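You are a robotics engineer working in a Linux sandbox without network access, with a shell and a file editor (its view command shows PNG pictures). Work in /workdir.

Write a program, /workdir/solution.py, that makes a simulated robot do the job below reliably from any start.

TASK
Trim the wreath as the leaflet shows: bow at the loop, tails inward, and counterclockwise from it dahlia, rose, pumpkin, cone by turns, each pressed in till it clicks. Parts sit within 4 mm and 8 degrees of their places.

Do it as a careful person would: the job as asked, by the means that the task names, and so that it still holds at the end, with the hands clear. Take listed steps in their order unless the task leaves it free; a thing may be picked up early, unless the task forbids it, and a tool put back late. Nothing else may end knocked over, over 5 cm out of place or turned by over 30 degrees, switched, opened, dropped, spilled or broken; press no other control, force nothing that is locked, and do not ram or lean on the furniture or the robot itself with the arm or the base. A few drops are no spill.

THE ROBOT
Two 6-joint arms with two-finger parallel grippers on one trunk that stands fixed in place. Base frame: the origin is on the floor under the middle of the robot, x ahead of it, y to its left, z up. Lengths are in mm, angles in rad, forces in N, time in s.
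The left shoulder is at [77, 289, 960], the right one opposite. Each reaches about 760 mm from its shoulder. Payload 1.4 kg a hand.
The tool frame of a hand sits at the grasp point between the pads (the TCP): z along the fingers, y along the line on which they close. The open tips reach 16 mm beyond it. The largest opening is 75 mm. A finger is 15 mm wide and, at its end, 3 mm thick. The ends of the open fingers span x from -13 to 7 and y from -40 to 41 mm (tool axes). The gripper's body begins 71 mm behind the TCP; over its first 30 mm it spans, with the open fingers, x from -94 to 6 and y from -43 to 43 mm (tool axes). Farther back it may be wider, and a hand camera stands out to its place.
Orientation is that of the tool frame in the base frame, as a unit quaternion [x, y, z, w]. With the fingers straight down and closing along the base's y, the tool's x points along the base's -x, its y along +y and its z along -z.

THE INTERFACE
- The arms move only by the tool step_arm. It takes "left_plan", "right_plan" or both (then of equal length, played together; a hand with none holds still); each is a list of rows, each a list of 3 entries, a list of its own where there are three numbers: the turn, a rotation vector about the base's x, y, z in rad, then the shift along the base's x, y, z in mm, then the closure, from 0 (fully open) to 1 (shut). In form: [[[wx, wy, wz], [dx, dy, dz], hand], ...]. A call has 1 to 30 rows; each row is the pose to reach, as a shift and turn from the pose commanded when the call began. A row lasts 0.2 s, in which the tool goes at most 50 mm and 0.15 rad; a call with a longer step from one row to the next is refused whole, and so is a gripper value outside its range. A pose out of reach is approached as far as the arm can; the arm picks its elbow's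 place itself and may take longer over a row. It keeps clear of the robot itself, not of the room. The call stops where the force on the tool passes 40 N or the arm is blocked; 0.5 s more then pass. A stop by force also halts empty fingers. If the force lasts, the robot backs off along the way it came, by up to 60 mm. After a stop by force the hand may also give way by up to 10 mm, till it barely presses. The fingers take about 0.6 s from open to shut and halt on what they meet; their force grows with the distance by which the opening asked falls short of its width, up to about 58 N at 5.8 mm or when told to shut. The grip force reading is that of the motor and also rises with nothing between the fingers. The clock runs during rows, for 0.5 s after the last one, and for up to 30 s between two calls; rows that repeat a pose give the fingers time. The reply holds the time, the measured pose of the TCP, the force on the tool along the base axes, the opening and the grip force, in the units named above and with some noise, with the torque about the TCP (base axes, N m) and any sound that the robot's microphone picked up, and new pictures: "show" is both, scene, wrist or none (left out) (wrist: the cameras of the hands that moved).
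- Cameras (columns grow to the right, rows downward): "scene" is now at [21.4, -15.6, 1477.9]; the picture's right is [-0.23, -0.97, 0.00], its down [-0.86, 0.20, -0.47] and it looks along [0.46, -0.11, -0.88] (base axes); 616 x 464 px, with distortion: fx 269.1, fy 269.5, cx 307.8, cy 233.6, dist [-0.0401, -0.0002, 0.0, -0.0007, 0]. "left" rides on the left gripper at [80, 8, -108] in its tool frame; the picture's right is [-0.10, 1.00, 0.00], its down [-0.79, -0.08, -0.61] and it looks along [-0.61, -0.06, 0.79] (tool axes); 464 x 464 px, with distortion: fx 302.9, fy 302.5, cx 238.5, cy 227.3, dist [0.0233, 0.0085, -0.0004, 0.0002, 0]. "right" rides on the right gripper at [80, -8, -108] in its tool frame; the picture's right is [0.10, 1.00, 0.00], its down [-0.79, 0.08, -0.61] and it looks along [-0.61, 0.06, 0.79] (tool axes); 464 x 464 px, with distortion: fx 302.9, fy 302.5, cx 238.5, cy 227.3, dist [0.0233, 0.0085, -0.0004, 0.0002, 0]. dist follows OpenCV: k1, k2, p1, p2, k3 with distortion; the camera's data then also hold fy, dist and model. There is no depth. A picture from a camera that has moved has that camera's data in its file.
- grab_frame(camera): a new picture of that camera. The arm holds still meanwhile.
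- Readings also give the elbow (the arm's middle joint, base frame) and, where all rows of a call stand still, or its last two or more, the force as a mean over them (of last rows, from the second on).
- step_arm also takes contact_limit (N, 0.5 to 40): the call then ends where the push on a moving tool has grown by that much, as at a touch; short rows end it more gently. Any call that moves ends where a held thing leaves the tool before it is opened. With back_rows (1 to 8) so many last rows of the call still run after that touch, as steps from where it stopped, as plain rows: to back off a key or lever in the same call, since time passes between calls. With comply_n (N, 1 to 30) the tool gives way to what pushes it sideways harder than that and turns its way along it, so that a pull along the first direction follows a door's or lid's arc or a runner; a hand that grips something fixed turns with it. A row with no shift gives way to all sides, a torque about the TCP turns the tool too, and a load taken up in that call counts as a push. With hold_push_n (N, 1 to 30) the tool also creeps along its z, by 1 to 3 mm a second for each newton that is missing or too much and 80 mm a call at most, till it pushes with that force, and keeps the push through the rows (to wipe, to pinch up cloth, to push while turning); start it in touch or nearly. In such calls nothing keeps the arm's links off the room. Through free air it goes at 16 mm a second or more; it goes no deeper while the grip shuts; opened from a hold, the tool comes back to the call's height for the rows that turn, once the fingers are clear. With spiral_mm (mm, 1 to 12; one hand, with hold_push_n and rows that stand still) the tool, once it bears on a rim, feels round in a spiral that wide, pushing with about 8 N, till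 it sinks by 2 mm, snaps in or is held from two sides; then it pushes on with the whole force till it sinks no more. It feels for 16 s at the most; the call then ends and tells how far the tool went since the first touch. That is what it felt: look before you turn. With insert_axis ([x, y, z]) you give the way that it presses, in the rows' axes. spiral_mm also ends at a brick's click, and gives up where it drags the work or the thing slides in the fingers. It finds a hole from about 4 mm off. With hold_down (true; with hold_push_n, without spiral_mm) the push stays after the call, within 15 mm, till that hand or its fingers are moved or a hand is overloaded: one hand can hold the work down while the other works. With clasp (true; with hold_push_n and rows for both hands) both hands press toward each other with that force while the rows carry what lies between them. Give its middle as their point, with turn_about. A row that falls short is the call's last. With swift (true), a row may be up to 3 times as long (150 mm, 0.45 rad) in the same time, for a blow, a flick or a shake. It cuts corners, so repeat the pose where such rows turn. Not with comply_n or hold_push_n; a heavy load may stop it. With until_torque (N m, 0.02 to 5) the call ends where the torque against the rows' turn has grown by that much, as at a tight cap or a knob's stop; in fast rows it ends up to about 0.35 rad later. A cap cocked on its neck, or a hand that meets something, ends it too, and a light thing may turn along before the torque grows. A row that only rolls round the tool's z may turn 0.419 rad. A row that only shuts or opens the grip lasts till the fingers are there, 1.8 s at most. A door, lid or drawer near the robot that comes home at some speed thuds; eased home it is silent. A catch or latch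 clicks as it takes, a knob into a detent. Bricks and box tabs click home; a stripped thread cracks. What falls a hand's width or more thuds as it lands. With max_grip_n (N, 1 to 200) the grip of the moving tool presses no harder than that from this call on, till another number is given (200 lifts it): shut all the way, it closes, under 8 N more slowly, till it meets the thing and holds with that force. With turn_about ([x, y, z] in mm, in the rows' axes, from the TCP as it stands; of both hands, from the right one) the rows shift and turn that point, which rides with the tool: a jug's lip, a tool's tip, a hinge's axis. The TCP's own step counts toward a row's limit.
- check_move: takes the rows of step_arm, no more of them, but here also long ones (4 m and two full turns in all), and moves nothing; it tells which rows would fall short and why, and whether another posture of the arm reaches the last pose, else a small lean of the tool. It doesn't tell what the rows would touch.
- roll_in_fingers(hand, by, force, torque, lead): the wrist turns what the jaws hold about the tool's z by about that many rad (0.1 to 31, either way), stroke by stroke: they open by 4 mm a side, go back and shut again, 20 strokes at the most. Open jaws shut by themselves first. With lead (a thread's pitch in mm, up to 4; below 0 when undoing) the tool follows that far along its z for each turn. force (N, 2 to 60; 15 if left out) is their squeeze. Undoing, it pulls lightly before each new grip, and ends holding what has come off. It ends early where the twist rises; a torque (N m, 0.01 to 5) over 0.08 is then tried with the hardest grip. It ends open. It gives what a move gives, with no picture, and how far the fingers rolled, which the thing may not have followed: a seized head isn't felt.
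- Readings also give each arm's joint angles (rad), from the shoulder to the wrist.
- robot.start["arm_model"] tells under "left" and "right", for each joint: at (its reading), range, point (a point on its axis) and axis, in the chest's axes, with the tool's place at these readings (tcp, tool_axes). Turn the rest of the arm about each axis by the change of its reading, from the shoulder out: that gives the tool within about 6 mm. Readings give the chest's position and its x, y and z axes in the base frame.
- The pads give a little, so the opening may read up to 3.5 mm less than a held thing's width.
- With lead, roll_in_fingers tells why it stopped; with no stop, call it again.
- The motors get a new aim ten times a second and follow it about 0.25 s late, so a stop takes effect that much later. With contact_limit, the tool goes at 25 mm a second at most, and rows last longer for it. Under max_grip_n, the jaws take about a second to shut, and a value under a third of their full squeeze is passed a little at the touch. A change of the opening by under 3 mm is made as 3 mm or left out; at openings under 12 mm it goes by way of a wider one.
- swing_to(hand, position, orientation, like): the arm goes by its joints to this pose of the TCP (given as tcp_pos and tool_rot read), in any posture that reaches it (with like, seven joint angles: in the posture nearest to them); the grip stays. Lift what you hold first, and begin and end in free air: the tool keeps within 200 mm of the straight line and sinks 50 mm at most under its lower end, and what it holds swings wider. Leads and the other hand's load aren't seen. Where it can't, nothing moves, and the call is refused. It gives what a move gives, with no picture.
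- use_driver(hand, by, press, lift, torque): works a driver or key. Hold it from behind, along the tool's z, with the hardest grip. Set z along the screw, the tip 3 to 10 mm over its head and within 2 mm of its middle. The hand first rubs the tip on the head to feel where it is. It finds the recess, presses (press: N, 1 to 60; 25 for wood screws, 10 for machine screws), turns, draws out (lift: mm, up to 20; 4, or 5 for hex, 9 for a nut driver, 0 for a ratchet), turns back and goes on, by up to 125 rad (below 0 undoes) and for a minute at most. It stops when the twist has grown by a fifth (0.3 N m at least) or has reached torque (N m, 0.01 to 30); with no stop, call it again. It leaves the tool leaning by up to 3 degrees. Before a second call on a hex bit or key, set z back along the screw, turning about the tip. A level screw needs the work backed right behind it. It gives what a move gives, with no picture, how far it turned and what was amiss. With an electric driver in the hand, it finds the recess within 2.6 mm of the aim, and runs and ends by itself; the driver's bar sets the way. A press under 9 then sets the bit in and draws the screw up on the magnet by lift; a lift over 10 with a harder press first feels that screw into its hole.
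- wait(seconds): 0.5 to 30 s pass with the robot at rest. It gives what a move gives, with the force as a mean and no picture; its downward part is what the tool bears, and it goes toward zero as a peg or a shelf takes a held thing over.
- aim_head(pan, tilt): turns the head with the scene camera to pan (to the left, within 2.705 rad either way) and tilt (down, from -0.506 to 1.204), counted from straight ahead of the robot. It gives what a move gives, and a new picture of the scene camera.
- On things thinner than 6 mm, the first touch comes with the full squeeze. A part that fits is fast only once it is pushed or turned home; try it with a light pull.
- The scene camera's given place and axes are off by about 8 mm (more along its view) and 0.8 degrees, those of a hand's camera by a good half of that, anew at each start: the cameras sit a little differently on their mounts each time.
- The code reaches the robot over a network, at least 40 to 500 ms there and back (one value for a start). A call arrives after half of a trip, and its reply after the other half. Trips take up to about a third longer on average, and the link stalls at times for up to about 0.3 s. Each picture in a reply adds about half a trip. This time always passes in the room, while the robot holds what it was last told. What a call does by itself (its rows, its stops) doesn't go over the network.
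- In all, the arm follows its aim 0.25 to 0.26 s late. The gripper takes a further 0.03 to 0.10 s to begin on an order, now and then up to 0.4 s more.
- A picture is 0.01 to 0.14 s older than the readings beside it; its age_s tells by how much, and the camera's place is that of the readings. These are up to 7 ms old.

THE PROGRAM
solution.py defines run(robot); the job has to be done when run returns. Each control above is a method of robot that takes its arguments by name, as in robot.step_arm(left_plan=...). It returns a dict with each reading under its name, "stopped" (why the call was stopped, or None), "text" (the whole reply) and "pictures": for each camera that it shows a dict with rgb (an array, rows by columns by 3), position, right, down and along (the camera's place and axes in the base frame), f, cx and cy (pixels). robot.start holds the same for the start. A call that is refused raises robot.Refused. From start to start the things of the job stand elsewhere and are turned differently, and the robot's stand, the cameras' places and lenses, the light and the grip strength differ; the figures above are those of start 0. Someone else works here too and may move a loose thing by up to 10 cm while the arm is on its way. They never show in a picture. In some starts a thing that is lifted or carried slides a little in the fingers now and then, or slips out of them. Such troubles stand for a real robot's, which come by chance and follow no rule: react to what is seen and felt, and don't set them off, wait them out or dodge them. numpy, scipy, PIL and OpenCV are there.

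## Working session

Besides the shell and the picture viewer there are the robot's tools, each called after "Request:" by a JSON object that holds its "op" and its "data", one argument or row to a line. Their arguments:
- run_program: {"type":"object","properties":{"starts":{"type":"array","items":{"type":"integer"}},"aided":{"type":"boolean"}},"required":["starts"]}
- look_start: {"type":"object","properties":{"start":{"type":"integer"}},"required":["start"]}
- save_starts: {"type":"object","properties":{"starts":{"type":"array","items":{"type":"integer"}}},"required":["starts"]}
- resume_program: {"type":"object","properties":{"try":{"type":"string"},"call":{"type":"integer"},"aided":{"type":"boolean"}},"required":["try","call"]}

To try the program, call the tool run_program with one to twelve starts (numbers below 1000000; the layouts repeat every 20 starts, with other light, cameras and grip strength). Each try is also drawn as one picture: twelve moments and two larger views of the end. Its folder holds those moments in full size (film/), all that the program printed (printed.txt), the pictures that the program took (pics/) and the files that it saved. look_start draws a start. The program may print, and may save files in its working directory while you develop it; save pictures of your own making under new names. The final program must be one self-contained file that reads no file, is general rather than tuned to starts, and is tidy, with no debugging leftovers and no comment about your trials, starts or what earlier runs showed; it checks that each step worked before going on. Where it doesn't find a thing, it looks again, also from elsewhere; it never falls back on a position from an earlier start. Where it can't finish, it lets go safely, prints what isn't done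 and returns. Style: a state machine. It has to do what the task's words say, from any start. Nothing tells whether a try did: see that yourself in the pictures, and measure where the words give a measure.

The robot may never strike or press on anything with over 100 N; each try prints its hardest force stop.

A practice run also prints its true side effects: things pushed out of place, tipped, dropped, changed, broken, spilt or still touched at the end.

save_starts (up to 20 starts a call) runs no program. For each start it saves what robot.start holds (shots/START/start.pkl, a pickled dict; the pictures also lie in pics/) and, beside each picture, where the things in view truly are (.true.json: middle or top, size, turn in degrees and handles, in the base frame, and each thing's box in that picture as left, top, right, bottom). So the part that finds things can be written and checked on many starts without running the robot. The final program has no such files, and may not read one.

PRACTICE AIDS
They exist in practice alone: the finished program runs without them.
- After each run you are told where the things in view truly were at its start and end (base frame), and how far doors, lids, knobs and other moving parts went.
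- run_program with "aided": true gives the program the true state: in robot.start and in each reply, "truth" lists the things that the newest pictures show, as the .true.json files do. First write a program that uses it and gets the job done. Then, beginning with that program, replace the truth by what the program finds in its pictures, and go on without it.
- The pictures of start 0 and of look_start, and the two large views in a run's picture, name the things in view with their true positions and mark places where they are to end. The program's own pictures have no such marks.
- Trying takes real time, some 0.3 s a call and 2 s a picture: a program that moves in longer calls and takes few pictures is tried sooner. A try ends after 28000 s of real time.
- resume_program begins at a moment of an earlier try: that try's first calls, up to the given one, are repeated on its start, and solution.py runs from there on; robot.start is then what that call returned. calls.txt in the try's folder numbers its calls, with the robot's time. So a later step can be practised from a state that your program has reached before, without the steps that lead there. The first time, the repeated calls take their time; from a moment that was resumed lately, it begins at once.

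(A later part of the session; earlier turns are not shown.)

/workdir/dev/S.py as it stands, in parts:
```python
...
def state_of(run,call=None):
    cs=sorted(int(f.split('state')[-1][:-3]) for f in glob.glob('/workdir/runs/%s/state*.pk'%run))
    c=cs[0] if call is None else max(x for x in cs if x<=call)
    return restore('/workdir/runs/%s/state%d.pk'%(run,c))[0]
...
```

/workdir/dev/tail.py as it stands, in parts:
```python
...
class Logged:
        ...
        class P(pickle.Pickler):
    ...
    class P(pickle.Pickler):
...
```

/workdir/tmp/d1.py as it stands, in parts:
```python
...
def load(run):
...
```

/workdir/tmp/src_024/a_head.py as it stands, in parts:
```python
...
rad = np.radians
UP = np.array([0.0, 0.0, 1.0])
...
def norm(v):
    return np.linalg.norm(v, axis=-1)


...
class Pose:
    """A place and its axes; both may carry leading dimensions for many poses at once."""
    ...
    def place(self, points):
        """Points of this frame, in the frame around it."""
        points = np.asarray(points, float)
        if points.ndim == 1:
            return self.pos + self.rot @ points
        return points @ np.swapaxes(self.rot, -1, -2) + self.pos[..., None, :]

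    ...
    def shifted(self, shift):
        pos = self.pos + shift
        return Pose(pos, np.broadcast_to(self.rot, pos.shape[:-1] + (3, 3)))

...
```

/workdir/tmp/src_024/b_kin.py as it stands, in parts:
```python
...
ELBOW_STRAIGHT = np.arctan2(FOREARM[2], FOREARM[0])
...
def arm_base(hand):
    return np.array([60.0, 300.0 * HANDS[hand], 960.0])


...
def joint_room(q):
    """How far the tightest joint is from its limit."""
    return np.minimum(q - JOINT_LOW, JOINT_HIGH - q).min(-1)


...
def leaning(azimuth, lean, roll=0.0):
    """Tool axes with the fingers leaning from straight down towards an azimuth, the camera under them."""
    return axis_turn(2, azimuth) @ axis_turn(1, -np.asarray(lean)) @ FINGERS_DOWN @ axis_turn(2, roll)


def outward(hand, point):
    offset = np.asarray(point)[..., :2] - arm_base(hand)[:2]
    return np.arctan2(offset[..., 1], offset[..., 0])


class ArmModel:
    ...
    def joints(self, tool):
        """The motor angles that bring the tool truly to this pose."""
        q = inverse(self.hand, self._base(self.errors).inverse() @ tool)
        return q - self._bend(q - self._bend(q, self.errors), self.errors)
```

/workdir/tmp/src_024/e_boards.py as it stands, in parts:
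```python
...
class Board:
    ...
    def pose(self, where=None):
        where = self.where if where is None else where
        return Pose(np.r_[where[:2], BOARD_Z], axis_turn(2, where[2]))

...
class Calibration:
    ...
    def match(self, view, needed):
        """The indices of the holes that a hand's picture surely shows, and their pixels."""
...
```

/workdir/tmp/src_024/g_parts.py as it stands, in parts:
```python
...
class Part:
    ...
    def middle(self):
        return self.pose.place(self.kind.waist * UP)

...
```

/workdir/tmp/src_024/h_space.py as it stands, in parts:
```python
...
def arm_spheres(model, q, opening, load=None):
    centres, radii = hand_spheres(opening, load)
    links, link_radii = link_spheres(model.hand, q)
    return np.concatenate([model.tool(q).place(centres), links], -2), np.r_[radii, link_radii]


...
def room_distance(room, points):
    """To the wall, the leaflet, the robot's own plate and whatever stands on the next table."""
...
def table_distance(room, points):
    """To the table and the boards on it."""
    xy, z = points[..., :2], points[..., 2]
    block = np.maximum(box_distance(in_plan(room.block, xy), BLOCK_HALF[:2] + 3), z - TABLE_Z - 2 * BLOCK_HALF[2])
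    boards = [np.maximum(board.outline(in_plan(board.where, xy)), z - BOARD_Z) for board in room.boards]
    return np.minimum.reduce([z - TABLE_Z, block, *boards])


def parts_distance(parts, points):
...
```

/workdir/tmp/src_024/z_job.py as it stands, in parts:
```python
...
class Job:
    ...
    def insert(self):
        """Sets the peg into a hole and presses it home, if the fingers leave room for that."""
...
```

```bash
cd /workdir && python3 tmp/show.py 024_start0 1 2 1000; cat src/b_kin.py src/h_space.py src/i_pilot.py
```

```text
# ---------------------------------------------------------------- arm kinematics

UPPER_ARM = 264.0
FOREARM = np.array([245.0, 0.0, 60.0])
WRIST_LINK = 74.0
FLANGE_TO_TOOL = Pose(np.array([166.3, 0.0, -44.0]), np.array([[0.0, 0, 1], [0, 1, 0], [-1, 0, 0]]))
ELBOW_STRAIGHT = np.arctan2(FOREARM[2], FOREARM[0])
JOINT_LOW = np.array([-1.9, -1.45, ELBOW_STRAIGHT + 0.22, -1.5, 0.1, -2.02])
JOINT_HIGH = np.array([1.9, 2.0, 2.95, 1.5, 3.04, 2.02])
JOINT_STIFFNESS = 1000 * np.array([80.0, 80.0, 80.0, 10.0, 10.0, 10.0])
FINGERS_DOWN = np.diag([-1.0, 1.0, -1.0])
FULL_OPENING = 75.0


def arm_base(hand):
    return np.array([60.0, 300.0 * HANDS[hand], 960.0])


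def forward(hand, q):
    """The tool's pose and the places of shoulder, elbow, wrist and flange for joint angles q."""
    side = HANDS[hand]
    rot = axis_turn(2, -side * q[..., 0])
    shoulder = arm_base(hand) + 20.0 * rot[..., 0]
    rot = rot @ axis_turn(1, q[..., 1])
    elbow = shoulder + UPPER_ARM * rot[..., 2]
    rot = rot @ axis_turn(1, q[..., 2] - np.pi / 2)
    wrist = elbow + rot @ FOREARM
    rot = rot @ axis_turn(1, q[..., 3])
    flange = wrist + WRIST_LINK * rot[..., 0]
    rot = rot @ axis_turn(2, side * (q[..., 4] - np.pi / 2)) @ axis_turn(0, -side * q[..., 5])
    return Pose(flange, rot) @ FLANGE_TO_TOOL, np.stack([shoulder, elbow, wrist, flange], -2)


def inverse(hand, tool):
    """Joint angles for a tool pose, elbow up; a pose beyond reach gets an overstretched elbow."""
    side = HANDS[hand]
    flange = tool @ FLANGE_TO_TOOL.inverse()
    offset = flange.pos - arm_base(hand)
    yaw = np.arctan2(offset[..., 1], offset[..., 0])
    m = axis_turn(2, -yaw) @ flange.rot
    pitch = (np.arctan2(-m[..., 2, 0], m[..., 0, 0]) + np.pi / 2) % (2 * np.pi) - np.pi / 2
    sway = np.arcsin(np.clip(m[..., 1, 0], -1, 1))
    roll = np.arctan2(-m[..., 1, 2], m[..., 1, 1])
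    out = norm(offset[..., :2]) - 20.0 - WRIST_LINK * np.cos(pitch)
    high = offset[..., 2] + WRIST_LINK * np.sin(pitch)
    length = norm(FOREARM)
    cosine = (out ** 2 + high ** 2 - UPPER_ARM ** 2 - length ** 2) / (2 * UPPER_ARM * length)
    bend = np.arccos(np.clip(cosine, -1, 1)) - np.maximum(cosine - 1, 0)
    shoulder = np.arctan2(out, high) - np.arctan2(length * np.sin(bend), UPPER_ARM + length * np.cos(bend))
    elbow = bend + ELBOW_STRAIGHT
    return np.stack([-side * yaw, shoulder, elbow, pitch - shoulder - elbow + np.pi / 2,
                     side * sway + np.pi / 2, -side * roll], -1)


def joint_strain(hand, q, point, slant):
    """How far beyond q the soft joints have to be aimed for a point of the tool to push down with one newton.

    The push may lean, by up to a slope, towards the line in which the arm is stiffest.
    """
    places = forward(hand, q + np.vstack([np.zeros(6), 1e-4 * np.eye(6)]))[0].place(point)
    levers = (places[1:] - places[0]) / 1e-4
    bends = levers / JOINT_STIFFNESS[:, None]
    give = levers.T @ bends
    sideways = np.linalg.solve(give[:2, :2], give[:2, 2])
    return bends @ np.r_[unit(sideways) * min(norm(sideways), slant), -1.0]


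def joint_room(q):
    """How far the tightest joint is from its limit."""
    return np.minimum(q - JOINT_LOW, JOINT_HIGH - q).min(-1)


def stretch(q):
    """A cost that rises to one as a joint nears its limit or the arm its full length."""
    room = np.minimum(joint_room(q), (q[..., 2] - ELBOW_STRAIGHT) ** 2 / 2)
    return np.exp(-np.maximum(room, -1) / 0.1)


def leaning(azimuth, lean, roll=0.0):
    """Tool axes with the fingers leaning from straight down towards an azimuth, the camera under them."""
    return axis_turn(2, azimuth) @ axis_turn(1, -np.asarray(lean)) @ FINGERS_DOWN @ axis_turn(2, roll)


def outward(hand, point):
    offset = np.asarray(point)[..., :2] - arm_base(hand)[:2]
    return np.arctan2(offset[..., 1], offset[..., 0])


class ArmModel:
    """How an arm and its camera truly stand for the joint angles that the motors read.

    The errors are: six joint offsets, the base's shift and tilt, the sag of four joints,
    the play of two wrist joints, and the turn and shift of the camera on its mount.
    """
    PRIOR = np.r_[0.0, rad(0.55), np.zeros(7), rad([0.0, -1.05, 0.03, 0.0, 0.3, 0.48, 0.13, 0.14]), np.zeros(6)]
    SPREAD = np.r_[rad([0.5, 0.5, 0.5, 2.7, 2.7, 2.7]), 12.0, 12.0, 5.0,
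                   rad([0.4, 0.4, 0.02, 0.03, 0.1, 0.2, 0.04, 0.05]), rad([0.35] * 3), [5.0] * 3]
    BASE_PLAY = rad(0.1)

    def __init__(self, hand, mount):
        self.hand = hand
        self.given_mount = mount
        self.errors = self.PRIOR.copy()

    def _bend(self, q, errors):
        tool, joints = forward(self.hand, q)
        weight = tool.place([-36.0, 0.0, -96.0])
        radial = unit(joints[..., 0, :] - arm_base(self.hand))
        shoulder, elbow, wrist, flange = np.moveaxis((joints * radial[..., None, :]).sum(-1), -1, 0)
        at_wrist = (weight * radial).sum(-1) - wrist + 0.25 * (flange - wrist)
        at_elbow = at_wrist + 2.0 * (wrist - elbow)
        at_shoulder = at_elbow + 3.25 * (elbow - shoulder)
        sway_axis = HANDS[self.hand] * np.cross(unit(joints[..., 3, :] - joints[..., 2, :]), np.cross(UP, radial))
        at_flange = (np.cross(UP, weight - joints[..., 3, :]) * sway_axis).sum(-1)
        torques = np.stack([at_shoulder, at_elbow, at_wrist, at_flange], -1) * 0.00981
        bend = np.zeros(np.broadcast_shapes(q.shape, errors[..., :6].shape)) + errors[..., :6]
        bend[..., 1:5] += errors[..., 11:15] * torques
        bend[..., 3:5] += errors[..., 15:17] * np.tanh(torques[..., 2:] / 0.1)
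        return bend

    def _base(self, errors):
        tilt = axis_turn(0, errors[..., 9]) @ axis_turn(1, errors[..., 10])
        return Pose(arm_base(self.hand) + errors[..., 6:9] - tilt @ arm_base(self.hand), tilt)

    def tool(self, q, errors=None):
        errors = self.errors if errors is None else errors
        return self._base(errors) @ forward(self.hand, q + self._bend(q, errors))[0]

    def mount(self, errors=None):
        errors = self.errors if errors is None else errors
        return Pose(self.given_mount.pos + errors[..., 20:], turn(errors[..., 17:20]) @ self.given_mount.rot)

    def joints(self, tool):
        """The motor angles that bring the tool truly to this pose."""
        q = inverse(self.hand, self._base(self.errors).inverse() @ tool)
        return q - self._bend(q - self._bend(q, self.errors), self.errors)
# ---------------------------------------------------------------- free space

CLUTTER_Z = 822.0
BATCH = 100
PLATE_MIDDLE, PLATE_HALF = np.array([50.0, 0.0, 750.0]), np.array([122.0, 412.0, 144.0])
FINGER_SECTIONS = np.array([[16, -6, 6, 2.5], [0, -20, 7, 6], [-20, -38, 8, 11], [-40, -57, 9, 20],
                            [-50, -88, 10, 24], [-66, -92, 11, 24]], float)


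def finger_spheres():
    spheres = []
    for z in (14.5, 10.5, 6, 1, -5, -12, -20, -30, -42, -57):
        low, high, thick = (np.interp(-z, -FINGER_SECTIONS[:, 0], column) for column in FINGER_SECTIONS.T[1:])
        count = 2 + int((high - low - thick) / max(6.0, 1.1 * thick))
        spheres += [(x, thick / 2, z, thick / 2) for x in np.linspace(low + thick / 2, high - thick / 2, count)]
    return np.array(spheres)


FINGER = finger_spheres()
PALM = np.array([(x, y, -75, 16) for x in (-80, -56, -32, -8) for y in (-28, 0, 28)]
                + [(-44, 0, z, 33) for z in (-100, -125, -150)]
                + [(-85, 0, -97, 20), (88, 0, -118, 25), (55, 0, -117, 14), (30, 0, -117, 14), (5, 0, -117, 14)], float)


def hand_spheres(opening, load=None):
    """Centres and radii of spheres that fill a hand and what it holds, in the tool's frame."""
    spheres = np.vstack([FINGER, FINGER * [1, -1, 1, 1], PALM])
    if load is not None:
        centres, radii = load.kind.spheres()
        spheres = np.vstack([spheres, np.c_[load.pose.place(centres), radii]])
    slides = np.zeros((len(spheres), 3))
    slides[:2 * len(FINGER), 1] = np.repeat([0.5, -0.5], len(FINGER))
    return spheres[:, :3] + np.multiply.outer(opening, slides), spheres[:, 3]


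def link_spheres(hand, q):
    """Centres and radii of spheres that fill the arm behind the hand."""
    shoulder, elbow, wrist, flange = np.moveaxis(forward(hand, q)[1], -2, 0)
    across = np.cross(UP, wrist - arm_base(hand))
    motor = flange + 62.0 * unit(np.cross(flange - wrist, across))
    centres = [flange, motor, wrist, elbow, (shoulder + elbow) / 2] + [wrist + s * (elbow - wrist) for s in (.25, .5, .75)]
    return np.stack(centres, -2), np.array([45.0, 42.0, 64.0, 66.0, 50.0, 52.0, 52.0, 52.0])


def arm_spheres(model, q, opening, load=None):
    centres, radii = hand_spheres(opening, load)
    links, link_radii = link_spheres(model.hand, q)
    return np.concatenate([model.tool(q).place(centres), links], -2), np.r_[radii, link_radii]


def sphere_gaps(centres, radii, others, other_radii):
    """The smallest gap between two sets of spheres."""
    if centres.ndim > others.ndim and len(centres) > BATCH:
        return np.concatenate([sphere_gaps(some, radii, others, other_radii) for some in np.array_split(centres, 2)])
    square = ((centres ** 2).sum(-1)[..., :, None] + (others ** 2).sum(-1)[..., None, :]
              - 2 * centres @ np.swapaxes(others, -1, -2))
    return (np.sqrt(np.maximum(square, 0)) - radii[:, None] - other_radii).min((-1, -2))


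def own_arm_gap(hand, q, centres, radii):
    """Between the palm, as part of an arm's spheres, and the foot and upper link of that arm."""
    palm = slice(2 * len(FINGER), 2 * len(FINGER) + len(PALM))
    shoulder, elbow = np.moveaxis(forward(hand, q)[1], -2, 0)[:2]
    links = np.stack([shoulder - 60 * UP, shoulder, shoulder + (elbow - shoulder) / 3], -2)
    return sphere_gaps(centres[..., palm, :], radii[palm], links, np.array([72.0, 72.0, 60.0]))


def plate_distance(points):
    """To the robot's own plate and the space under it."""
    return box_distance(points - PLATE_MIDDLE, PLATE_HALF)


def room_distance(room, points):
    """To the wall, the leaflet, the robot's own plate and whatever stands on the next table."""
    x, y = np.moveaxis(in_plan(room.leaflet, points[..., :2]), -1, 0)
    rise, z = unit(LEAFLET_RISE), points[..., 2] - TABLE_Z
    leaflet = np.maximum.reduce([z * rise[0] - x * rise[2], np.abs(y) - LEAFLET_WIDTH / 2, z - LEAFLET_RISE[2]]) - 12
    neighbour = np.maximum(room.left - points[..., 1], z - 170)
    return np.minimum.reduce([points[..., 1] - room.wall, leaflet, neighbour, plate_distance(points)])


def table_distance(room, points):
    """To the table and the boards on it."""
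    xy, z = points[..., :2], points[..., 2]
    block = np.maximum(box_distance(in_plan(room.block, xy), BLOCK_HALF[:2] + 3), z - TABLE_Z - 2 * BLOCK_HALF[2])
    boards = [np.maximum(board.outline(in_plan(board.where, xy)), z - BOARD_Z) for board in room.boards]
    return np.minimum.reduce([z - TABLE_Z, block, *boards])


def parts_distance(parts, points):
    flat = points.reshape(-1, 3)
    distance = np.full(len(flat), 99.0)
    low = np.flatnonzero(flat[:, 2] < CLUTTER_Z + 40)
    x, y = flat[low, :2].T
    for part in parts:
        close = low[(np.abs(x - part.middle[0]) < 80) & (np.abs(y - part.middle[1]) < 80)]
        distance[close] = np.minimum(distance[close], part.distance(flat[close]))
    return distance.reshape(points.shape[:-1])
# ---------------------------------------------------------------- finding ways and viewpoints

REST = np.array([0.0, -0.25, 1.65, 0.2, np.pi / 2, 0.0])


def grid_of(*axes):
    return [values.ravel() for values in np.meshgrid(*axes, indexing="ij")]


def in_open_view(local):
    """Whether points in a hand camera's axes fall into the picture and clear of the open hand."""
    x, y = np.moveaxis(local[..., :2] / np.maximum(local[..., 2:], 1e-3), -1, 0)
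    return (np.abs(x) < 0.68) & (y > -0.68) & ((y < -0.16) | ((np.abs(x) < 0.18) & (y < 0.3)))


class Pilot:
    """Moves the arms through the free air above the things on the table."""

    def __init__(self, body):
        self.body = body
        self.room = None
        self.loads = dict.fromkeys(HANDS)

    def spheres(self, hand, q=None, opening=None):
        return arm_spheres(self.body.models[hand], self.body.q(hand) if q is None else q,
                           self.body.width(hand) if opening is None else opening, self.loads[hand])

    def air(self, hand, q, opening=None, mind_other=True):
        """The room that an arm has at these joint angles."""
        if q.ndim > 1 and len(q) > 4 * BATCH:
            return np.concatenate([self.air(hand, some, opening, mind_other) for some in np.array_split(q, 2)])
        centres, radii = self.spheres(hand, q, opening)
        distance = np.minimum(centres[..., 2] - CLUTTER_Z, room_distance(self.room, centres))
        room = np.minimum((distance - radii).min(-1), own_arm_gap(hand, q, centres, radii))
        if mind_other:
            room = np.minimum(room, sphere_gaps(centres, radii, *self.spheres(OTHER[hand])))
        return room

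    def _free(self, hand, start, goal, margin):
        """Whether the straight way in joint space keeps the margin, or at least what its ends have."""
        shares = np.linspace(0, 1, 3 + int(np.abs(goal - start).max() / 0.045))[:, None]
        room = self.air(hand, start + shares * (goal - start))
        along = np.abs(goal - start).max() * shares[:, 0]
        needed = np.minimum.reduce([room[0] - 2 + 40 * along, room[-1] - 2 + 40 * along[::-1], np.full(len(room), margin)])
        return (room >= needed).all()

    def way(self, hand, goal, margin=12.0):
        """Joint angles to pass on a free way to the goal, or None.

        Short steps into roomier air branch out from both ends, till two branches see each other.
        """
        trees = [[self.body.q(hand)]], [[goal]]
        pair, random = [tree[0] for tree in trees], np.random.default_rng(0)
        for attempt in range(240):
            if pair and self._free(hand, pair[0][-1], pair[1][-1], margin):
                return self._shortened(hand, pair[0] + pair[1][::-1], margin)
            mine, theirs = trees if attempt % 2 else trees[::-1]
            branch, pair = mine[int(len(mine) * random.uniform() ** 0.5)], None
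            stops = branch[-1] + random.uniform(0.02, 0.35, (32, 1)) * random.normal(size=(32, 6))
            stops = np.clip(stops, JOINT_LOW + 0.02, JOINT_HIGH - 0.02)
            worth = np.minimum(self.air(hand, stops), 30.0 + attempt) - 25 * norm(stops - theirs[0][0])
            for stop in stops[np.argsort(-worth)[:3]]:
                if self.air(hand, stop) > min(margin, self.air(hand, branch[-1])) and self._free(hand, branch[-1], stop, margin):
                    mine.append(branch + [stop])
                    pair = [mine[-1], min(theirs, key=lambda other: norm(other[-1] - stop))][::1 if attempt % 2 else -1]
                    break
        return None

    def _shortened(self, hand, stops, margin):
        way, here = [], 0
        while here < len(stops) - 1:
            here = next(far for far in range(len(stops) - 1, here, -1)
                        if far == here + 1 or self._free(hand, stops[here], stops[far], margin))
            way.append(stops[here])
        return way

    def travel(self, hand, goal):
        """Goes to these joint angles; tells whether it got there."""
        if joint_room(goal) < -0.03 or self.air(hand, goal, mind_other=False) < -3:
            return False
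        for within in (12.0, 25.0):
            way = self.way(hand, goal)
            if way is None or self.body.follow(hand, way, rest=1):
                return False
            shift, swing = self.body.tool(hand).gap(self.body.models[hand].tool(goal))
            if shift < within and swing < 0.09:
                return True
        return False

    def rest(self, hand):
        if np.abs(self.body.q(hand) - REST).max() < 0.06:
            return True
        return self.travel(hand, REST) if self.room else not self.body.follow(hand, [REST])

    def viewpoints(self, hand, target, distances, margin=12.0, mind_other=True):
        """Joint angles and camera poses from which the open hand's camera sees a point."""
        model = self.body.models[hand]
        swing, lean, roll, distance, drop = grid_of(rad(np.arange(-90, 91, 18)), rad(np.arange(-20, 81, 10)),
                                                    rad(np.arange(-90, 91, 30)), distances, [0.42, 0.2])
        rot = leaning(outward(hand, target) + swing, lean, roll)
        mount = model.mount()
        sight = unit(np.c_[0 * drop, -drop, 1 + 0 * drop]) * distance[:, None]
        tools = Pose(target - apply(rot, mount.place(sight)), rot)
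        q = model.joints(tools)
        good = np.flatnonzero((joint_room(q) > 0.03) & (stretch(q) < 0.75) & (tools.pos[:, 2] > CLUTTER_Z))
        good = good[self.air(hand, q[good], mind_other=mind_other) > margin]
        return q[good], tools[good] @ mount
```

View /workdir/tmp/m.png

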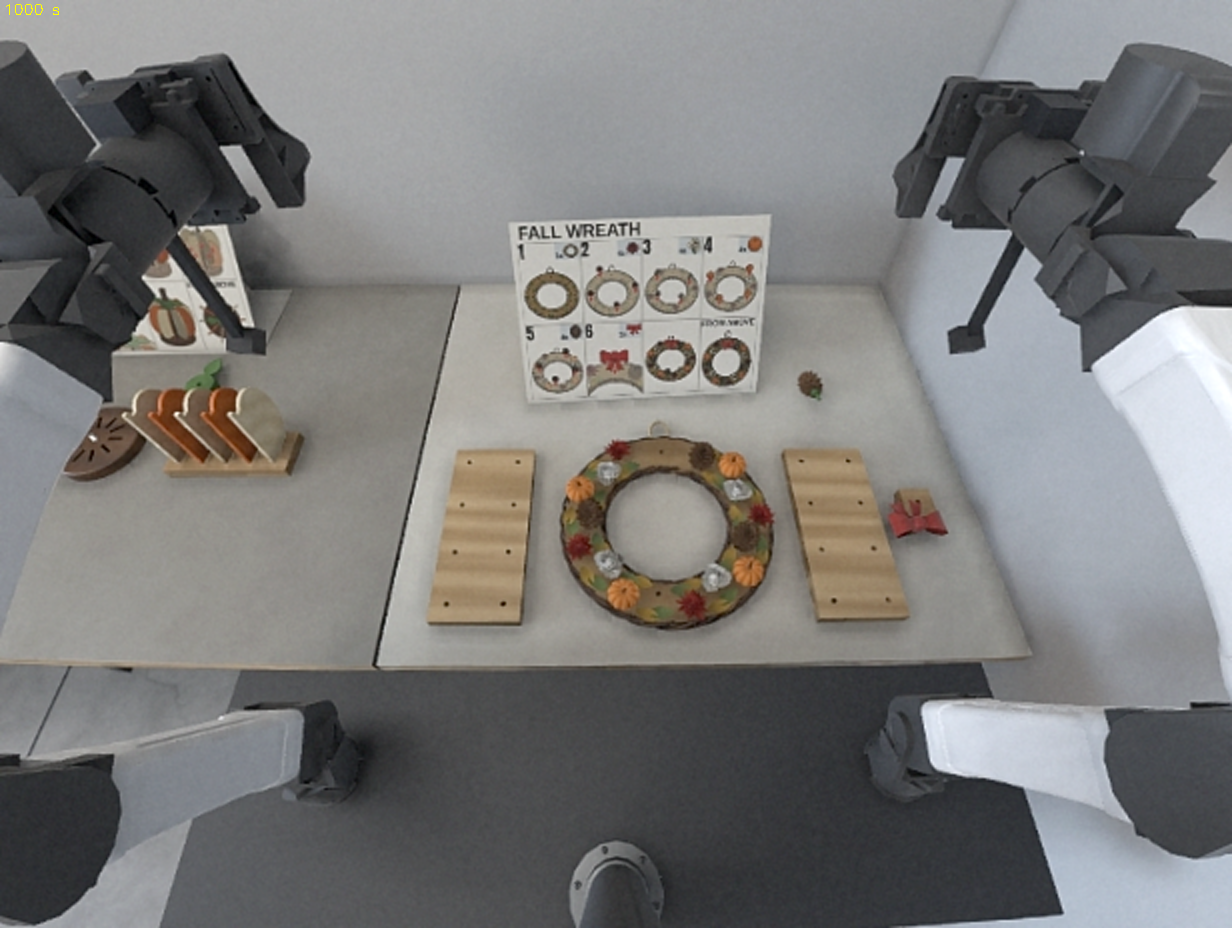

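```bash
cd /workdir && cat src/g_parts.py; grep -n 'rose.*752\|rose l(7' <(python3 dev/sum.py 024_start9) | head -2; cat > tmp/r2.py <<'E'
import sys,glob,re;sys.path.insert(0,'/workdir/dev')
from S import *
for run,c in (('024_start4',157),('024_start16',78),('024_start9',int(sys.argv[1]))):
    job=state_of(run,c);P=job.planner;hand=job.hand;part=job.part;kind=part.kind;model=job.body.models[hand]
    print(run,kind.name,part.middle,part.pose.pos,'r',norm(part.middle[:2]-arm_base(hand)[:2]),'base shift',model.errors[6:9],np.degrees(model.errors[:6]))
    az=outward(hand,part.middle)
    for lean in (45,50,55,60,65,70):
      for depth in (max(5.,38-kind.waist),13):
        rot=leaning(az,rad(lean));t=Pose(part.pose.place(kind.waist*UP)-depth*rot[:,2],rot)
        out=[]
        for h in (0,100):
            q=model.joints(t.shifted(h*UP));c,r=arm_spheres(model,q,60.)
            out+=['elbow %.2f room %.2f'%(q[2]-ELBOW_STRAIGHT,joint_room(q)),'tab %.0f'%(table_distance(P.room,c)-r).min(),'room %.0f'%(room_distance(P.room,c)-r).min(),'parts %.0f'%(parts_distance(P.loose,c)-r).min()]
        print('  ',lean,depth,*out)
E
python3 dev/sum.py 024_start9 | sed -n 2p
```

```text
# ---------------------------------------------------------------- the parts

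PEG_LENGTH = 14.0


@dataclass
class Piece:
    """A convex piece of a part; rough tells how far the true edge strays from it."""
    colour: str
    rough: float
    corners: np.ndarray


def turned(colour, rough, *outline):
    """A round piece whose outline lists heights with their radii."""
    spokes = axis_turn(2, np.linspace(0, 2 * np.pi, 24, endpoint=False))[..., 0]
    return Piece(colour, rough, np.concatenate([radius * spokes + height * UP for height, radius in outline]))


def ribbons(corners):
    return [Piece("red", 0.7, np.array(corners, float) * [1, side, 1]) for side in (1, -1)]


PEG = turned("green", 0.15, (0, 0.8), (0.9, 2.1), (3, 3), (PEG_LENGTH, 3))
COLLAR = turned("green", 0.3, (PEG_LENGTH, 7.5), (21, 7.5))
SEPALS = turned("green", 3.0, (21, 9), (27, 6))


class Kind:
    """A sort of part, with the origin at the peg's tip and z up the stem.

    The waist is the height at which the head is gripped, the width what the fingers then read.
    """
    CELL = 1.5

    def __init__(self, name, waist, width, head, leaves=()):
        self.name, self.waist, self.width, self.head = name, waist, width, head
        self.colour = head[0].colour
        self.round = len(head) == 1
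        self.pieces = [PEG, COLLAR, *leaves, *head]
        self.corners = np.concatenate([piece.corners for piece in self.pieces])
        self.low = self.corners.min(0) - 30
        steps = [np.arange(low, high + 30, self.CELL) for low, high in zip(self.low, self.corners.max(0))]
        cells = np.stack(np.meshgrid(*steps, indexing="ij"), -1)
        solid = np.zeros(cells.shape[:3], bool)
        for piece in self.pieces:
            near = ((cells > piece.corners.min(0) - 1) & (cells < piece.corners.max(0) + 1)).all(-1)
            planes = np.unique(ConvexHull(piece.corners).equations.round(4), axis=0)
            solid[near] |= (cells[near] @ planes[:, :3].T + planes[:, 3]).max(1) < 0.4
        outside, inside = ndimage.distance_transform_edt(~solid), ndimage.distance_transform_edt(solid)
        self.distances = (self.CELL * np.where(solid, 0.5 - inside, outside - 0.5)).astype(np.float32)

    def distance(self, local):
        index = np.moveaxis((local - self.low) / self.CELL, -1, 0)
        return ndimage.map_coordinates(self.distances, index, order=1, cval=99.0)

    def spheres(self):
        """Centres and radii of spheres that fill the part."""
        spheres = [(0, 0, 3, 4), (0, 0, 10, 4), (0, 0, 17, 9)]
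        for piece in self.head:
            middle = (piece.corners.min(0) + piece.corners.max(0)) / 2
            spheres.append((*middle, norm(piece.corners - middle).max()))
        return np.array(spheres)[:, :3], np.array(spheres)[:, 3]


DAHLIA = Kind("dahlia", 30.0, 46.0, [turned("red", 2.5, (25, 8), (27, 20), (32, 21), (38, 15), (42, 6))], [SEPALS])
ROSE = Kind("rose", 37.0, 38.0, [turned("pale", 3.0, (26, 7), (28, 12), (32, 17), (39, 20), (44, 15), (47, 8))], [SEPALS])
PUMPKIN = Kind("pumpkin", 35.0, 41.0, [turned("orange", 0.8, (20, 9), (21.5, 14), (24, 18), (29, 21), (35, 22), (41, 20.5),
                                              (46, 16.5), (49, 10))])
CONE = Kind("cone", 42.0, 41.0, [turned("brown", 2.0, (21, 9), (27, 16), (36, 19.5), (48, 19), (58, 15), (66, 9), (70, 3))])
KNOT = Piece("red", 0.5, np.array([(x, y, z) for inset, heights in ((0, (24, 39.5)), (3, (21, 42.5))) for z in heights
                                   for a, b in ((10.4 - inset, 5.8 - inset), (7.4 - inset, 8.8 - inset))
                                   for x in (a, -a) for y in (b, -b)], float))
LOOPS = ribbons([(side * half, y, z) for y, half, *heights in ((8, 8.5, 26.7, 35.4), (24, 14.9, 24, 40.2),
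                                                               (36, 18.3, 24.5, 39.8), (42.1, 18.8, 30, 33))
                 for side in (1, -1) for z in heights])
TAILS = [piece for edge in (((-9.3, -1.1), (-49.2, 8.4)), ((-6.1, 12.3), (-43.6, 26.9)))
         for piece in ribbons([(x, y, z) for x, y in (*edge, (-41.7, 15.8), (-7.7, 5.6)) for z in (23.2, 24.2)])]
BOW = Kind("bow", 33.0, 21.0, [KNOT, *LOOPS, *TAILS])
KINDS = [DAHLIA, ROSE, PUMPKIN, CONE, BOW]
HOLE_KINDS = [BOW] + [DAHLIA, ROSE, PUMPKIN, CONE] * 4


@dataclass(eq=False)
class Part:
    """A part and its pose, on the table or in a hand's frame."""
    kind: Kind
    pose: Pose

    @property
    def middle(self):
        return self.pose.place(self.kind.waist * UP)

    @property
    def axis(self):
        return self.pose.rot[:, 2]

    def distance(self, points):
        return self.kind.distance((points - self.pose.pos) @ self.pose.rot)

    def on(self, pose):
        """The same part, given in the frame around this pose."""
        return Part(self.kind, pose @ self.pose)

    def nudged(self, step):
        """Turned about its middle by step[:3] and shifted by step[3:]."""
        rot = turn(step[:3]) @ self.pose.rot
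        return Part(self.kind, Pose(self.middle + step[3:] - self.kind.waist * rot[:, 2], rot))


def same_place(part, other):
    return part.kind is other.kind and norm((part.middle - other.middle)[:2]) < 30


def seated(ring, hole):
    """The part that belongs in a hole of the ring, at its place."""
    return Part(HOLE_KINDS[hole], Pose(ring.holes()[hole] - PEG_LENGTH * UP, ring.pose().rot))
2:   #265 rose l(760,220) t0/0 s1849 Glinf <the rose is out of reach  #275>
3:   #358 rose l(759,220) t0/0 s1847 Glinf <the rose is out of reach  #367>
   #265 rose l(760,220) t0/0 s1849 Glinf <the rose is out of reach  #275>
```

```bash
cd /workdir && python3 tmp/r2.py 275; python3 - <<'E'
import glob,json,numpy as np
# farthest parts over all saved layouts
for s in range(20):
    T=[]
    for f in glob.glob('/workdir/shots/%d/pics/*scene*.true.json'%s)+glob.glob('/workdir/shots/%d/*scene*.true.json'%s):
        d=json.load(open(f));T+=d if isinstance(d,list) else d.get('things',[])
    R=sorted([(round(min(np.hypot(t['centre'][0]-60,t['centre'][1]-y) for y in (300,-300))),t['name'][:6],t['centre'],t.get('tilt')) for t in T if 'pick' in t['name']],key=lambda x:-x[0])[:3]
    print(s,R)
E
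```

```text
024_start4 dahlia [ 755.78 -350.27  769.02] [ 755.76 -350.27  739.02] r 697.5945330502421 base shift [  5.44 -11.23   1.48] [ 0.23  0.76  0.2  -1.15 -0.39  0.08]
   45 8.0 elbow -0.09 room -0.31 tab 13 room 26 parts 33 elbow -0.19 room -0.41 tab 100 room 41 parts 33
   45 13 elbow -0.06 room -0.28 tab 16 room 28 parts 33 elbow -0.16 room -0.38 tab 104 room 43 parts 33
   50 8.0 elbow 0.32 room 0.10 tab -0 room 45 parts 6 elbow -0.03 room -0.25 tab 91 room 48 parts 33
   50 13 elbow 0.40 room 0.18 tab 3 room 50 parts 33 elbow 0.00 room -0.22 tab 95 room 50 parts 33
   55 8.0 elbow 0.59 room 0.37 tab -14 room 56 parts 4 elbow 0.49 room 0.27 tab 83 room 73 parts 33
   55 13 elbow 0.64 room 0.42 tab -11 room 60 parts 15 elbow 0.54 room 0.32 tab 81 room 76 parts 33
   60 8.0 elbow 0.76 room 0.54 tab -23 room 61 parts 3 elbow 0.71 room 0.49 tab 73 room 81 parts 33
   60 13 elbow 0.80 room 0.58 tab -25 room 64 parts 8 elbow 0.76 room 0.54 tab 75 room 84 parts 33
   65 8.0 elbow 0.87 room 0.65 tab -22 room 63 parts -1 elbow 0.87 room 0.65 tab 60 room 84 parts 33
   65 13 elbow 0.91 room 0.69 tab -26 room 66 parts 4 elbow 0.91 room 0.69 tab 62 room 84 parts 33
   70 8.0 elbow 0.96 room 0.74 tab -36 room 63 parts -2 elbow 0.99 room 0.77 tab 46 room 84 parts 33
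   70 13 elbow 1.00 room 0.78 tab -34 room 65 parts 2 elbow 1.02 room 0.80 tab 48 room 84 parts 33
024_start16 dahlia [761.77 459.67 770.23] [761.77 459.66 740.23] r 719.7091660016175 base shift [ 2.85 -1.35 -0.55] [-0.31  0.61 -0.04 -0.62 -0.99 -0.3 ]
   45 8.0 elbow -0.29 room -0.51 tab 13 room 12 parts 11 elbow -0.40 room -0.62 tab 91 room 27 parts 33
   45 13 elbow -0.27 room -0.49 tab 16 room 15 parts 13 elbow -0.37 room -0.59 tab 95 room 29 parts 33
   50 8.0 elbow -0.15 room -0.37 tab 1 room 18 parts 2 elbow -0.23 room -0.45 tab 95 room 34 parts 33
   50 13 elbow -0.12 room -0.34 tab 4 room 20 parts 2 elbow -0.21 room -0.43 tab 98 room 37 parts 33
   55 8.0 elbow -0.02 room -0.24 tab -10 room 22 parts 1 elbow -0.08 room -0.30 tab 86 room 40 parts 33
   55 13 elbow 0.14 room -0.08 tab -10 room 31 parts -0 elbow -0.05 room -0.27 tab 89 room 43 parts 33
   60 8.0 elbow 0.42 room 0.20 tab -9 room 43 parts 6 elbow 0.33 room 0.11 tab 74 room 49 parts 33
   60 13 elbow 0.50 room 0.28 tab -10 room 47 parts 5 elbow 0.41 room 0.19 tab 77 room 51 parts 33
   65 8.0 elbow 0.61 room 0.39 tab -21 room 49 parts 14 elbow 0.59 room 0.37 tab 61 room 51 parts 21
   65 13 elbow 0.66 room 0.44 tab -19 room 52 parts 12 elbow 0.65 room 0.43 tab 63 room 52 parts 33
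   70 8.0 elbow 0.72 room 0.50 tab -34 room 48 parts 18 elbow 0.75 room 0.53 tab 48 room 53 parts 13
   70 13 elbow 0.77 room 0.55 tab -33 room 53 parts 15 elbow 0.80 room 0.58 tab 49 room 54 parts 14
024_start9 rose [759.61 219.65 775.85] [759.59 219.65 738.85] r 704.2086680083505 base shift [0.53 5.8  0.56] [ 0.03  1.12 -0.   -2.55 -0.56  2.64]
   45 5.0 elbow -0.21 room -0.43 tab 17 room 19 parts 12 elbow -0.31 room -0.53 tab 97 room 34 parts 33
   45 13 elbow -0.16 room -0.38 tab 22 room 23 parts 14 elbow -0.28 room -0.50 tab 103 room 37 parts 33
   50 5.0 elbow -0.07 room -0.29 tab 4 room 24 parts -6 elbow -0.15 room -0.37 tab 100 room 41 parts 33
   50 13 elbow -0.02 room -0.24 tab 10 room 28 parts -5 elbow -0.11 room -0.33 tab 107 room 45 parts 33
   55 5.0 elbow 0.34 room 0.12 tab -9 room 44 parts -9 elbow -0.00 room -0.22 tab 91 room 47 parts 33
   55 13 elbow 0.47 room 0.25 tab -4 room 52 parts -7 elbow 0.28 room 0.06 tab 96 room 63 parts 33
   60 5.0 elbow 0.58 room 0.36 tab -22 room 53 parts -6 elbow 0.51 room 0.29 tab 78 room 71 parts 33
   60 13 elbow 0.67 room 0.45 tab -18 room 59 parts -3 elbow 0.60 room 0.38 tab 82 room 74 parts 33
   65 5.0 elbow 0.73 room 0.51 tab -35 room 57 parts -6 elbow 0.71 room 0.49 tab 65 room 71 parts 33
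   65 13 elbow 0.81 room 0.59 tab -32 room 62 parts -5 elbow 0.78 room 0.56 tab 68 room 74 parts 33
   70 5.0 elbow 0.83 room 0.61 tab -48 room 58 parts -6 elbow 0.85 room 0.63 tab 52 room 71 parts 33
   70 13 elbow 0.90 room 0.68 tab -45 room 62 parts -4 elbow 0.91 room 0.69 tab 55 room 73 parts 33
0 [(542, 'cone p', [599.0, 241.0, 760.0], 92), (514, 'dahlia', [545.0, -470.0, 762.0], 0), (502, 'pumpki', [561.0, -269.0, 762.0], 112)]
1 [(673, 'cone p', [731.0, 348.0, 760.0], 96), (661, 'cone p', [718.0, -367.0, 759.0], 82), (627, 'pumpki', [684.0, -238.0, 758.0], 57)]
2 [(590, 'cone p', [649.0, -330.0, 760.0], 89), (542, 'pumpki', [601.0, -262.0, 758.0], 60), (504, 'cone p', [561.0, 356.0, 760.0], 89)]
3 [(510, 'dahlia', [564.0, -220.0, 752.0], 59), (509, 'dahlia', [569.0, 294.0, 762.0], 0), (509, 'cone p', [557.0, 412.0, 759.0], 82)]
4 [(584, 'rose p', [642.0, 252.0, 764.0], 0), (524, 'rose p', [581.0, 359.0, 764.0], 0), (505, 'cone p', [565.0, 285.0, 781.0], 0)]
5 [(632, 'cone p', [687.0, 376.0, 759.0], 82), (591, 'cone p', [642.0, -197.0, 760.0], 89), (537, 'rose p', [583.0, 422.0, 764.0], 0)]
6 [(630, 'rose p', [684.0, 212.0, 764.0], 0), (532, 'cone p', [587.0, 229.0, 760.0], 89), (531, 'pumpki', [590.0, -263.0, 758.0], 57)]
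7 [(693, 'rose p', [737.0, 446.0, 764.0], 0), (691, 'cone p', [744.0, -201.0, 762.0], 98), (650, 'dahlia', [707.0, 362.0, 762.0], 0)]
8 [(653, 'cone p', [709.0, 228.0, 760.0], 95), (596, 'rose p', [644.0, 179.0, 764.0], 0), (543, 'pumpki', [602.0, -260.0, 762.0], 133)]
9 [(696, 'rose p', [752.0, 221.0, 764.0], 0), (637, 'pumpki', [690.0, -205.0, 758.0], 57), (566, 'rose p', [618.0, 206.0, 770.0], 0)]
10 [(650, 'rose p', [710.0, 293.0, 764.0], 0), (615, 'pumpki', [656.0, -452.0, 758.0], 60), (555, 'cone p', [615.0, 285.0, 781.0], 0)]
11 [(619, 'cone p', [672.0, 396.0, 759.0], 82), (539, 'pumpki', [581.0, -160.0, 758.0], 57), (509, 'pumpki', [561.0, -210.0, 758.0], 65)]
12 [(666, 'pumpki', [723.0, -232.0, 758.0], 57), (623, 'rose p', [672.0, 417.0, 764.0], 0), (577, 'pumpki', [629.0, -202.0, 758.0], 57)]
13 [(687, 'rose p', [746.0, 263.0, 764.0], 0), (645, 'pumpki', [679.0, -481.0, 758.0], 57), (636, 'dahlia', [696.0, -310.0, 762.0], 0)]
14 [(579, 'dahlia', [620.0, -151.0, 762.0], 0), (548, 'rose p', [607.0, 326.0, 764.0], 0), (485, 'dahlia', [545.0, -295.0, 762.0], 0)]
15 [(573, 'rose p', [632.0, 328.0, 764.0], 0), (563, 'dahlia', [623.0, -283.0, 762.0], 0), (537, 'pumpki', [578.0, -157.0, 762.0], 136)]
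16 [(715, 'dahlia', [756.0, 462.0, 762.0], 0), (674, 'pumpki', [717.0, -150.0, 758.0], 57), (636, 'rose p', [695.0, 327.0, 764.0], 0)]
17 [(636, 'rose p', [696.0, 293.0, 764.0], 0), (538, 'pumpki', [594.0, -236.0, 758.0], 60), (528, 'cone p', [586.0, 249.0, 760.0], 96)]
18 [(669, 'dahlia', [725.0, -226.0, 762.0], 0), (615, 'pumpki', [669.0, -212.0, 758.0], 65), (538, 'pumpki', [562.0, -107.0, 758.0], 60)]
19 [(611, 'cone p', [670.0, 269.0, 760.0], 89), (603, 'dahlia', [655.0, 395.0, 762.0], 0), (591, 'pumpki', [638.0, -177.0, 758.0], 57)]
```

```bash
cd /workdir && cat > tmp/seg.sh <<'E'
#!/bin/bash
# seg.sh RUN a b : log lines between calls a and b
awk -v a=$2 -v b=$3 '{ if (match($0,/^   #[0-9]+/)) n=substr($1,2)+0; if (n>=a && n<=b) print }' /workdir/runs/$1/dev.txt | grep -v -e ' wait ' | cut -c1-${4:-230}
E
chmod +x tmp/seg.sh; tmp/seg.sh 024_start9 741 753; echo; tmp/seg.sh 024_start5 543 551; echo; tmp/seg.sh 024_start5 862 873; echo; tmp/seg.sh 024_start5 1003 1016 330
```

```text
   #741 grab_frame {'camera': 'right'}
EXAMINE pumpkin right [ 716.3 -418.3  759.5] tilt 57.34 score 1700.86 head 0.92 stem 45.86 true ([705.0, -421.0, 758.0], 57, 180.0)
== pick #741 t 1321.30 cpu 144 mb 213 10:17:58
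GRASP right cost 3.39 [ 710.5 -419.   765.7] z [ 6.8  0.8 -7.3] open 52.00 axis in hand [-10.  -0.   0.]
   #742 r  2 [0. 0. 0.] -> [ 650.2 -321.3  865. ] F [ 0.9 -0.4  0. ] w 52.0 0.0 t 1325.7 
   #743 r  19 [ 28.4 -60.7  -9.1] -> [ 679.7 -382.3  858.6] F [-2.9  1.3 -0.2] w 52.0 0.0 t 1330.2 
   #746 grab_frame {'camera': 'right'}
  last look 1614.85
   #747 r  7 [ 25.2 -38.1 -98.8] -> [ 705.2 -418.9  763.3] F [-3.   0.3 -0.9] w 52.0 0.0 t 1334.8 
   #748 r  1 [-0.4 -2.  -3.1] -> [ 705.8 -420.1  761.2] F [-3.6  0.9  0.4] w 52.0 0.1 t 1335.7 
   #749 r  1 [-1.  -0.9 -1. ] -> [ 705.8 -420.1  761.5] F [-3.4  1.   2.7] w 52.0 0.3 t 1336.5 
   #750 r  2 [0. 0. 0.] -> [ 706.3 -420.5  761.3] F [-0.2 -0.4  1.8] w 41.8 52.5 t 1338.2 
   #751 r  2 [-0.   0.3 28. ] -> [ 700.4 -419.3  772.9] F [ 0.1  0.  -1.1] w 41.8 51.9 t 1339.3 
   #752 r  1 [  6.   -0.7 -11.6] -> [ 710.4 -421.9  775.4] F [-2.6  0.  -0.8] w 41.8 51.7 t 1340.1 
   #753 r  2 [0. 0. 0.] -> [ 710.6 -422.3  774.2] F [0.  0.7 0.3] w 50.8 0.1 t 1341.3 

   #543 grab_frame {'camera': 'right'}
EXAMINE pumpkin right [ 739.  -311.5  760.5] tilt 57.74 score 1637.41 head 0.91 stem 34.03 true ([746.0, -294.0, 758.0], 57, 14.0)
== pick #543 t 963.50 cpu 82 mb 213 10:10:41
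GRASP right cost 3.23 [ 734.5 -310.3  767.6] z [ 5.3 -1.3 -8.4] open 52.00 axis in hand [-8.3  1.8 -5.3]
   #544 r  2 [0. 0. 0.] -> [ 640.  -218.9  879.9] F [ 0.7  0.2 -0.1] w 51.8 0.1 t 966.8 
   #545 r  10 [ 39.6 -62.   -6.7] -> [ 679.8 -281.   877.7] F [-0.6  0.2 -0.1] w 51.8 0.0 t 969.5 
   #547 grab_frame {'camera': 'right'}
  last look 1085.43
   #548 r  7 [  60.8  -18.2 -100.5] -> [ 759.7 -298.2  814.7] F [-2.8 -0.3  5.5] w 52.0 0.9 t 973.3 
   #549 r  4 [-19.1  -1.3 -37.5] -> [ 756.3 -298.2  796.7] F [1.1 0.6 4.9] w 51.8 0.3 t 974.8 
   #550 r  2 [-15.7  -1.2 -19.5] -> [ 745.2 -298.3  774.4] F [-6.3  0.6  8.4] w 51.5 0.2 t 975.9 
SETBACK the way to the pumpkin is blocked 
== recover #550 t 975.90 cpu 83 mb 213 10:10:54

   #862 grab_frame {'camera': 'left'}
EXAMINE cone left [689.4 354.7 758.7] tilt 82.36 score 2372.51 head 0.75 stem 95.98 true ([687.0, 376.0, 759.0], 82, 28.0)
== pick #862 t 1566.00 cpu 128 mb 213 10:24:53
GRASP left cost 2.26 [676.4 380.8 764.5] z [ 4.9  1.1 -8.7] open 26.00 axis in hand [10.   0.  -0.9]
   #863 l  2 [0. 0. 0.] -> [628.2 374.9 838.4] F [-0.3  0.6  0.2] w 26.2 0.0 t 1569.3 
   #864 l  19 [ 2.1 -4.4  4.8] -> [630.2 369.4 841.9] F [-0.5 -1.3 -1.2] w 26.2 0.1 t 1573.9 
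   #866 grab_frame {'camera': 'left'}
  last look 1432.05
   #867 l  7 [ 50.2  17.7 -91.2] -> [685.6 387.1 759.6] F [2.6 0.4 0.4] w 26.2 0.0 t 1577.5 
   #868 l  1 [-5.4  1.8 -8.9] -> [680.1 391.1 751.9] F [2.6 0.3 0.5] w 26.2 0.1 t 1578.4 
   #869 l  1 [ 0.1 -2.2 -1.2] -> [678.8 387.7 747. ] F [-2.3  0.2  1.2] w 26.0 0.1 t 1579.3 
   #870 l  2 [0. 0. 0.] -> [676.2 387.1 742.8] F [0.1 0.3 0.3] w 0.0 38.3 t 1580.6 
   #871 l  2 [0. 0. 0.] -> [680.8 388.2 746.7] F [0.  0.  1.1] w 26.0 0.0 t 1581.9 
SETBACK the fingers missed the cone 
== recover #871 t 1581.90 cpu 129 mb 213 10:25:08
   #873 l  7 [-51.8 -19.1  96.5] -> [625.5 368.3 836.8] F [2.2 0.8 0.5] w 26.0 0.0 t 1585.2 
== choose #873 t 1585.20 cpu 129 mb 213 10:25:11

   #1003 l  21 [29.1  0.3 13. ] -> [668.4 373.4 854.2] F [0.2 0.6 0.4] w 52.0 0.2 t 1826.5 
   #1005 grab_frame {'camera': 'left'}
  last look 644.43
   #1006 l  6 [ 30.6 -15.  -97.3] -> [693.5 362.2 748. ] F [ 0.2 -0.3  0.5] w 52.0 0.1 t 1830.0 
   #1007 l  1 [ 5.5 -3.8  8.9] -> [708.9 358.8 769.4] F [ 1.  -0.1  0.6] w 52.0 0.0 t 1830.9 
   #1008 l  2 [ -9.9  -0.5 -12.5] -> [701.1 355.7 758.1] F [0.6 1.1 0. ] w 52.0 0.1 t 1832.0 
   #1009 l  2 [0. 0. 0.] -> [698.4 355.3 755.6] F [-2.7  1.1  1.2] w 37.7 52.0 t 1833.3 
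   #1010 l  2 [ 0.1 -0.1 28. ] -> [693.5 356.6 771.6] F [-0.2  0.5 -0.5] w 37.7 51.7 t 1834.4 
   #1011 l  6 [ 0.6 -0.2 89.7] -> [687.9 356.7 841.7] F [ 1.8  0.1 -1.6] w 37.7 52.2 t 1836.3 
== inspect #1011 t 1836.30 cpu 148 mb 213 10:30:12
   #1012 l  14 [-227.  -333.5   52.4] -> [462.5  26.3 908.1] F [-0.8  0.8 -0.3] w 37.5 51.5 t 1840.2 ['stopped in row 14 (left hand): the arm was blocked; the commanded pose is now the measured one']
SETBACK the left hand didn't get through 
== recover #1012 t 1840.20 cpu 148 mb 213 10:30:16
   #1014 l  12 [ 20.3 274.2 355.6] -> [ 489.7  296.2 1271.9] F [-0.1  0.4  1. ] w 37.5 51.6 t 1844.6 
   #1015 grab_frame {'camera': 'scene'}
== inspect #1015 t 1844.60 cpu 150 mb 213 10:30:25
   #1016 l  13 [ -28.8 -271.7 -377.8] -> [459.5  27.1 892.9] F [ 0.2  0.5 -0.1] w 37.5 51.1 t 1850.1 
```

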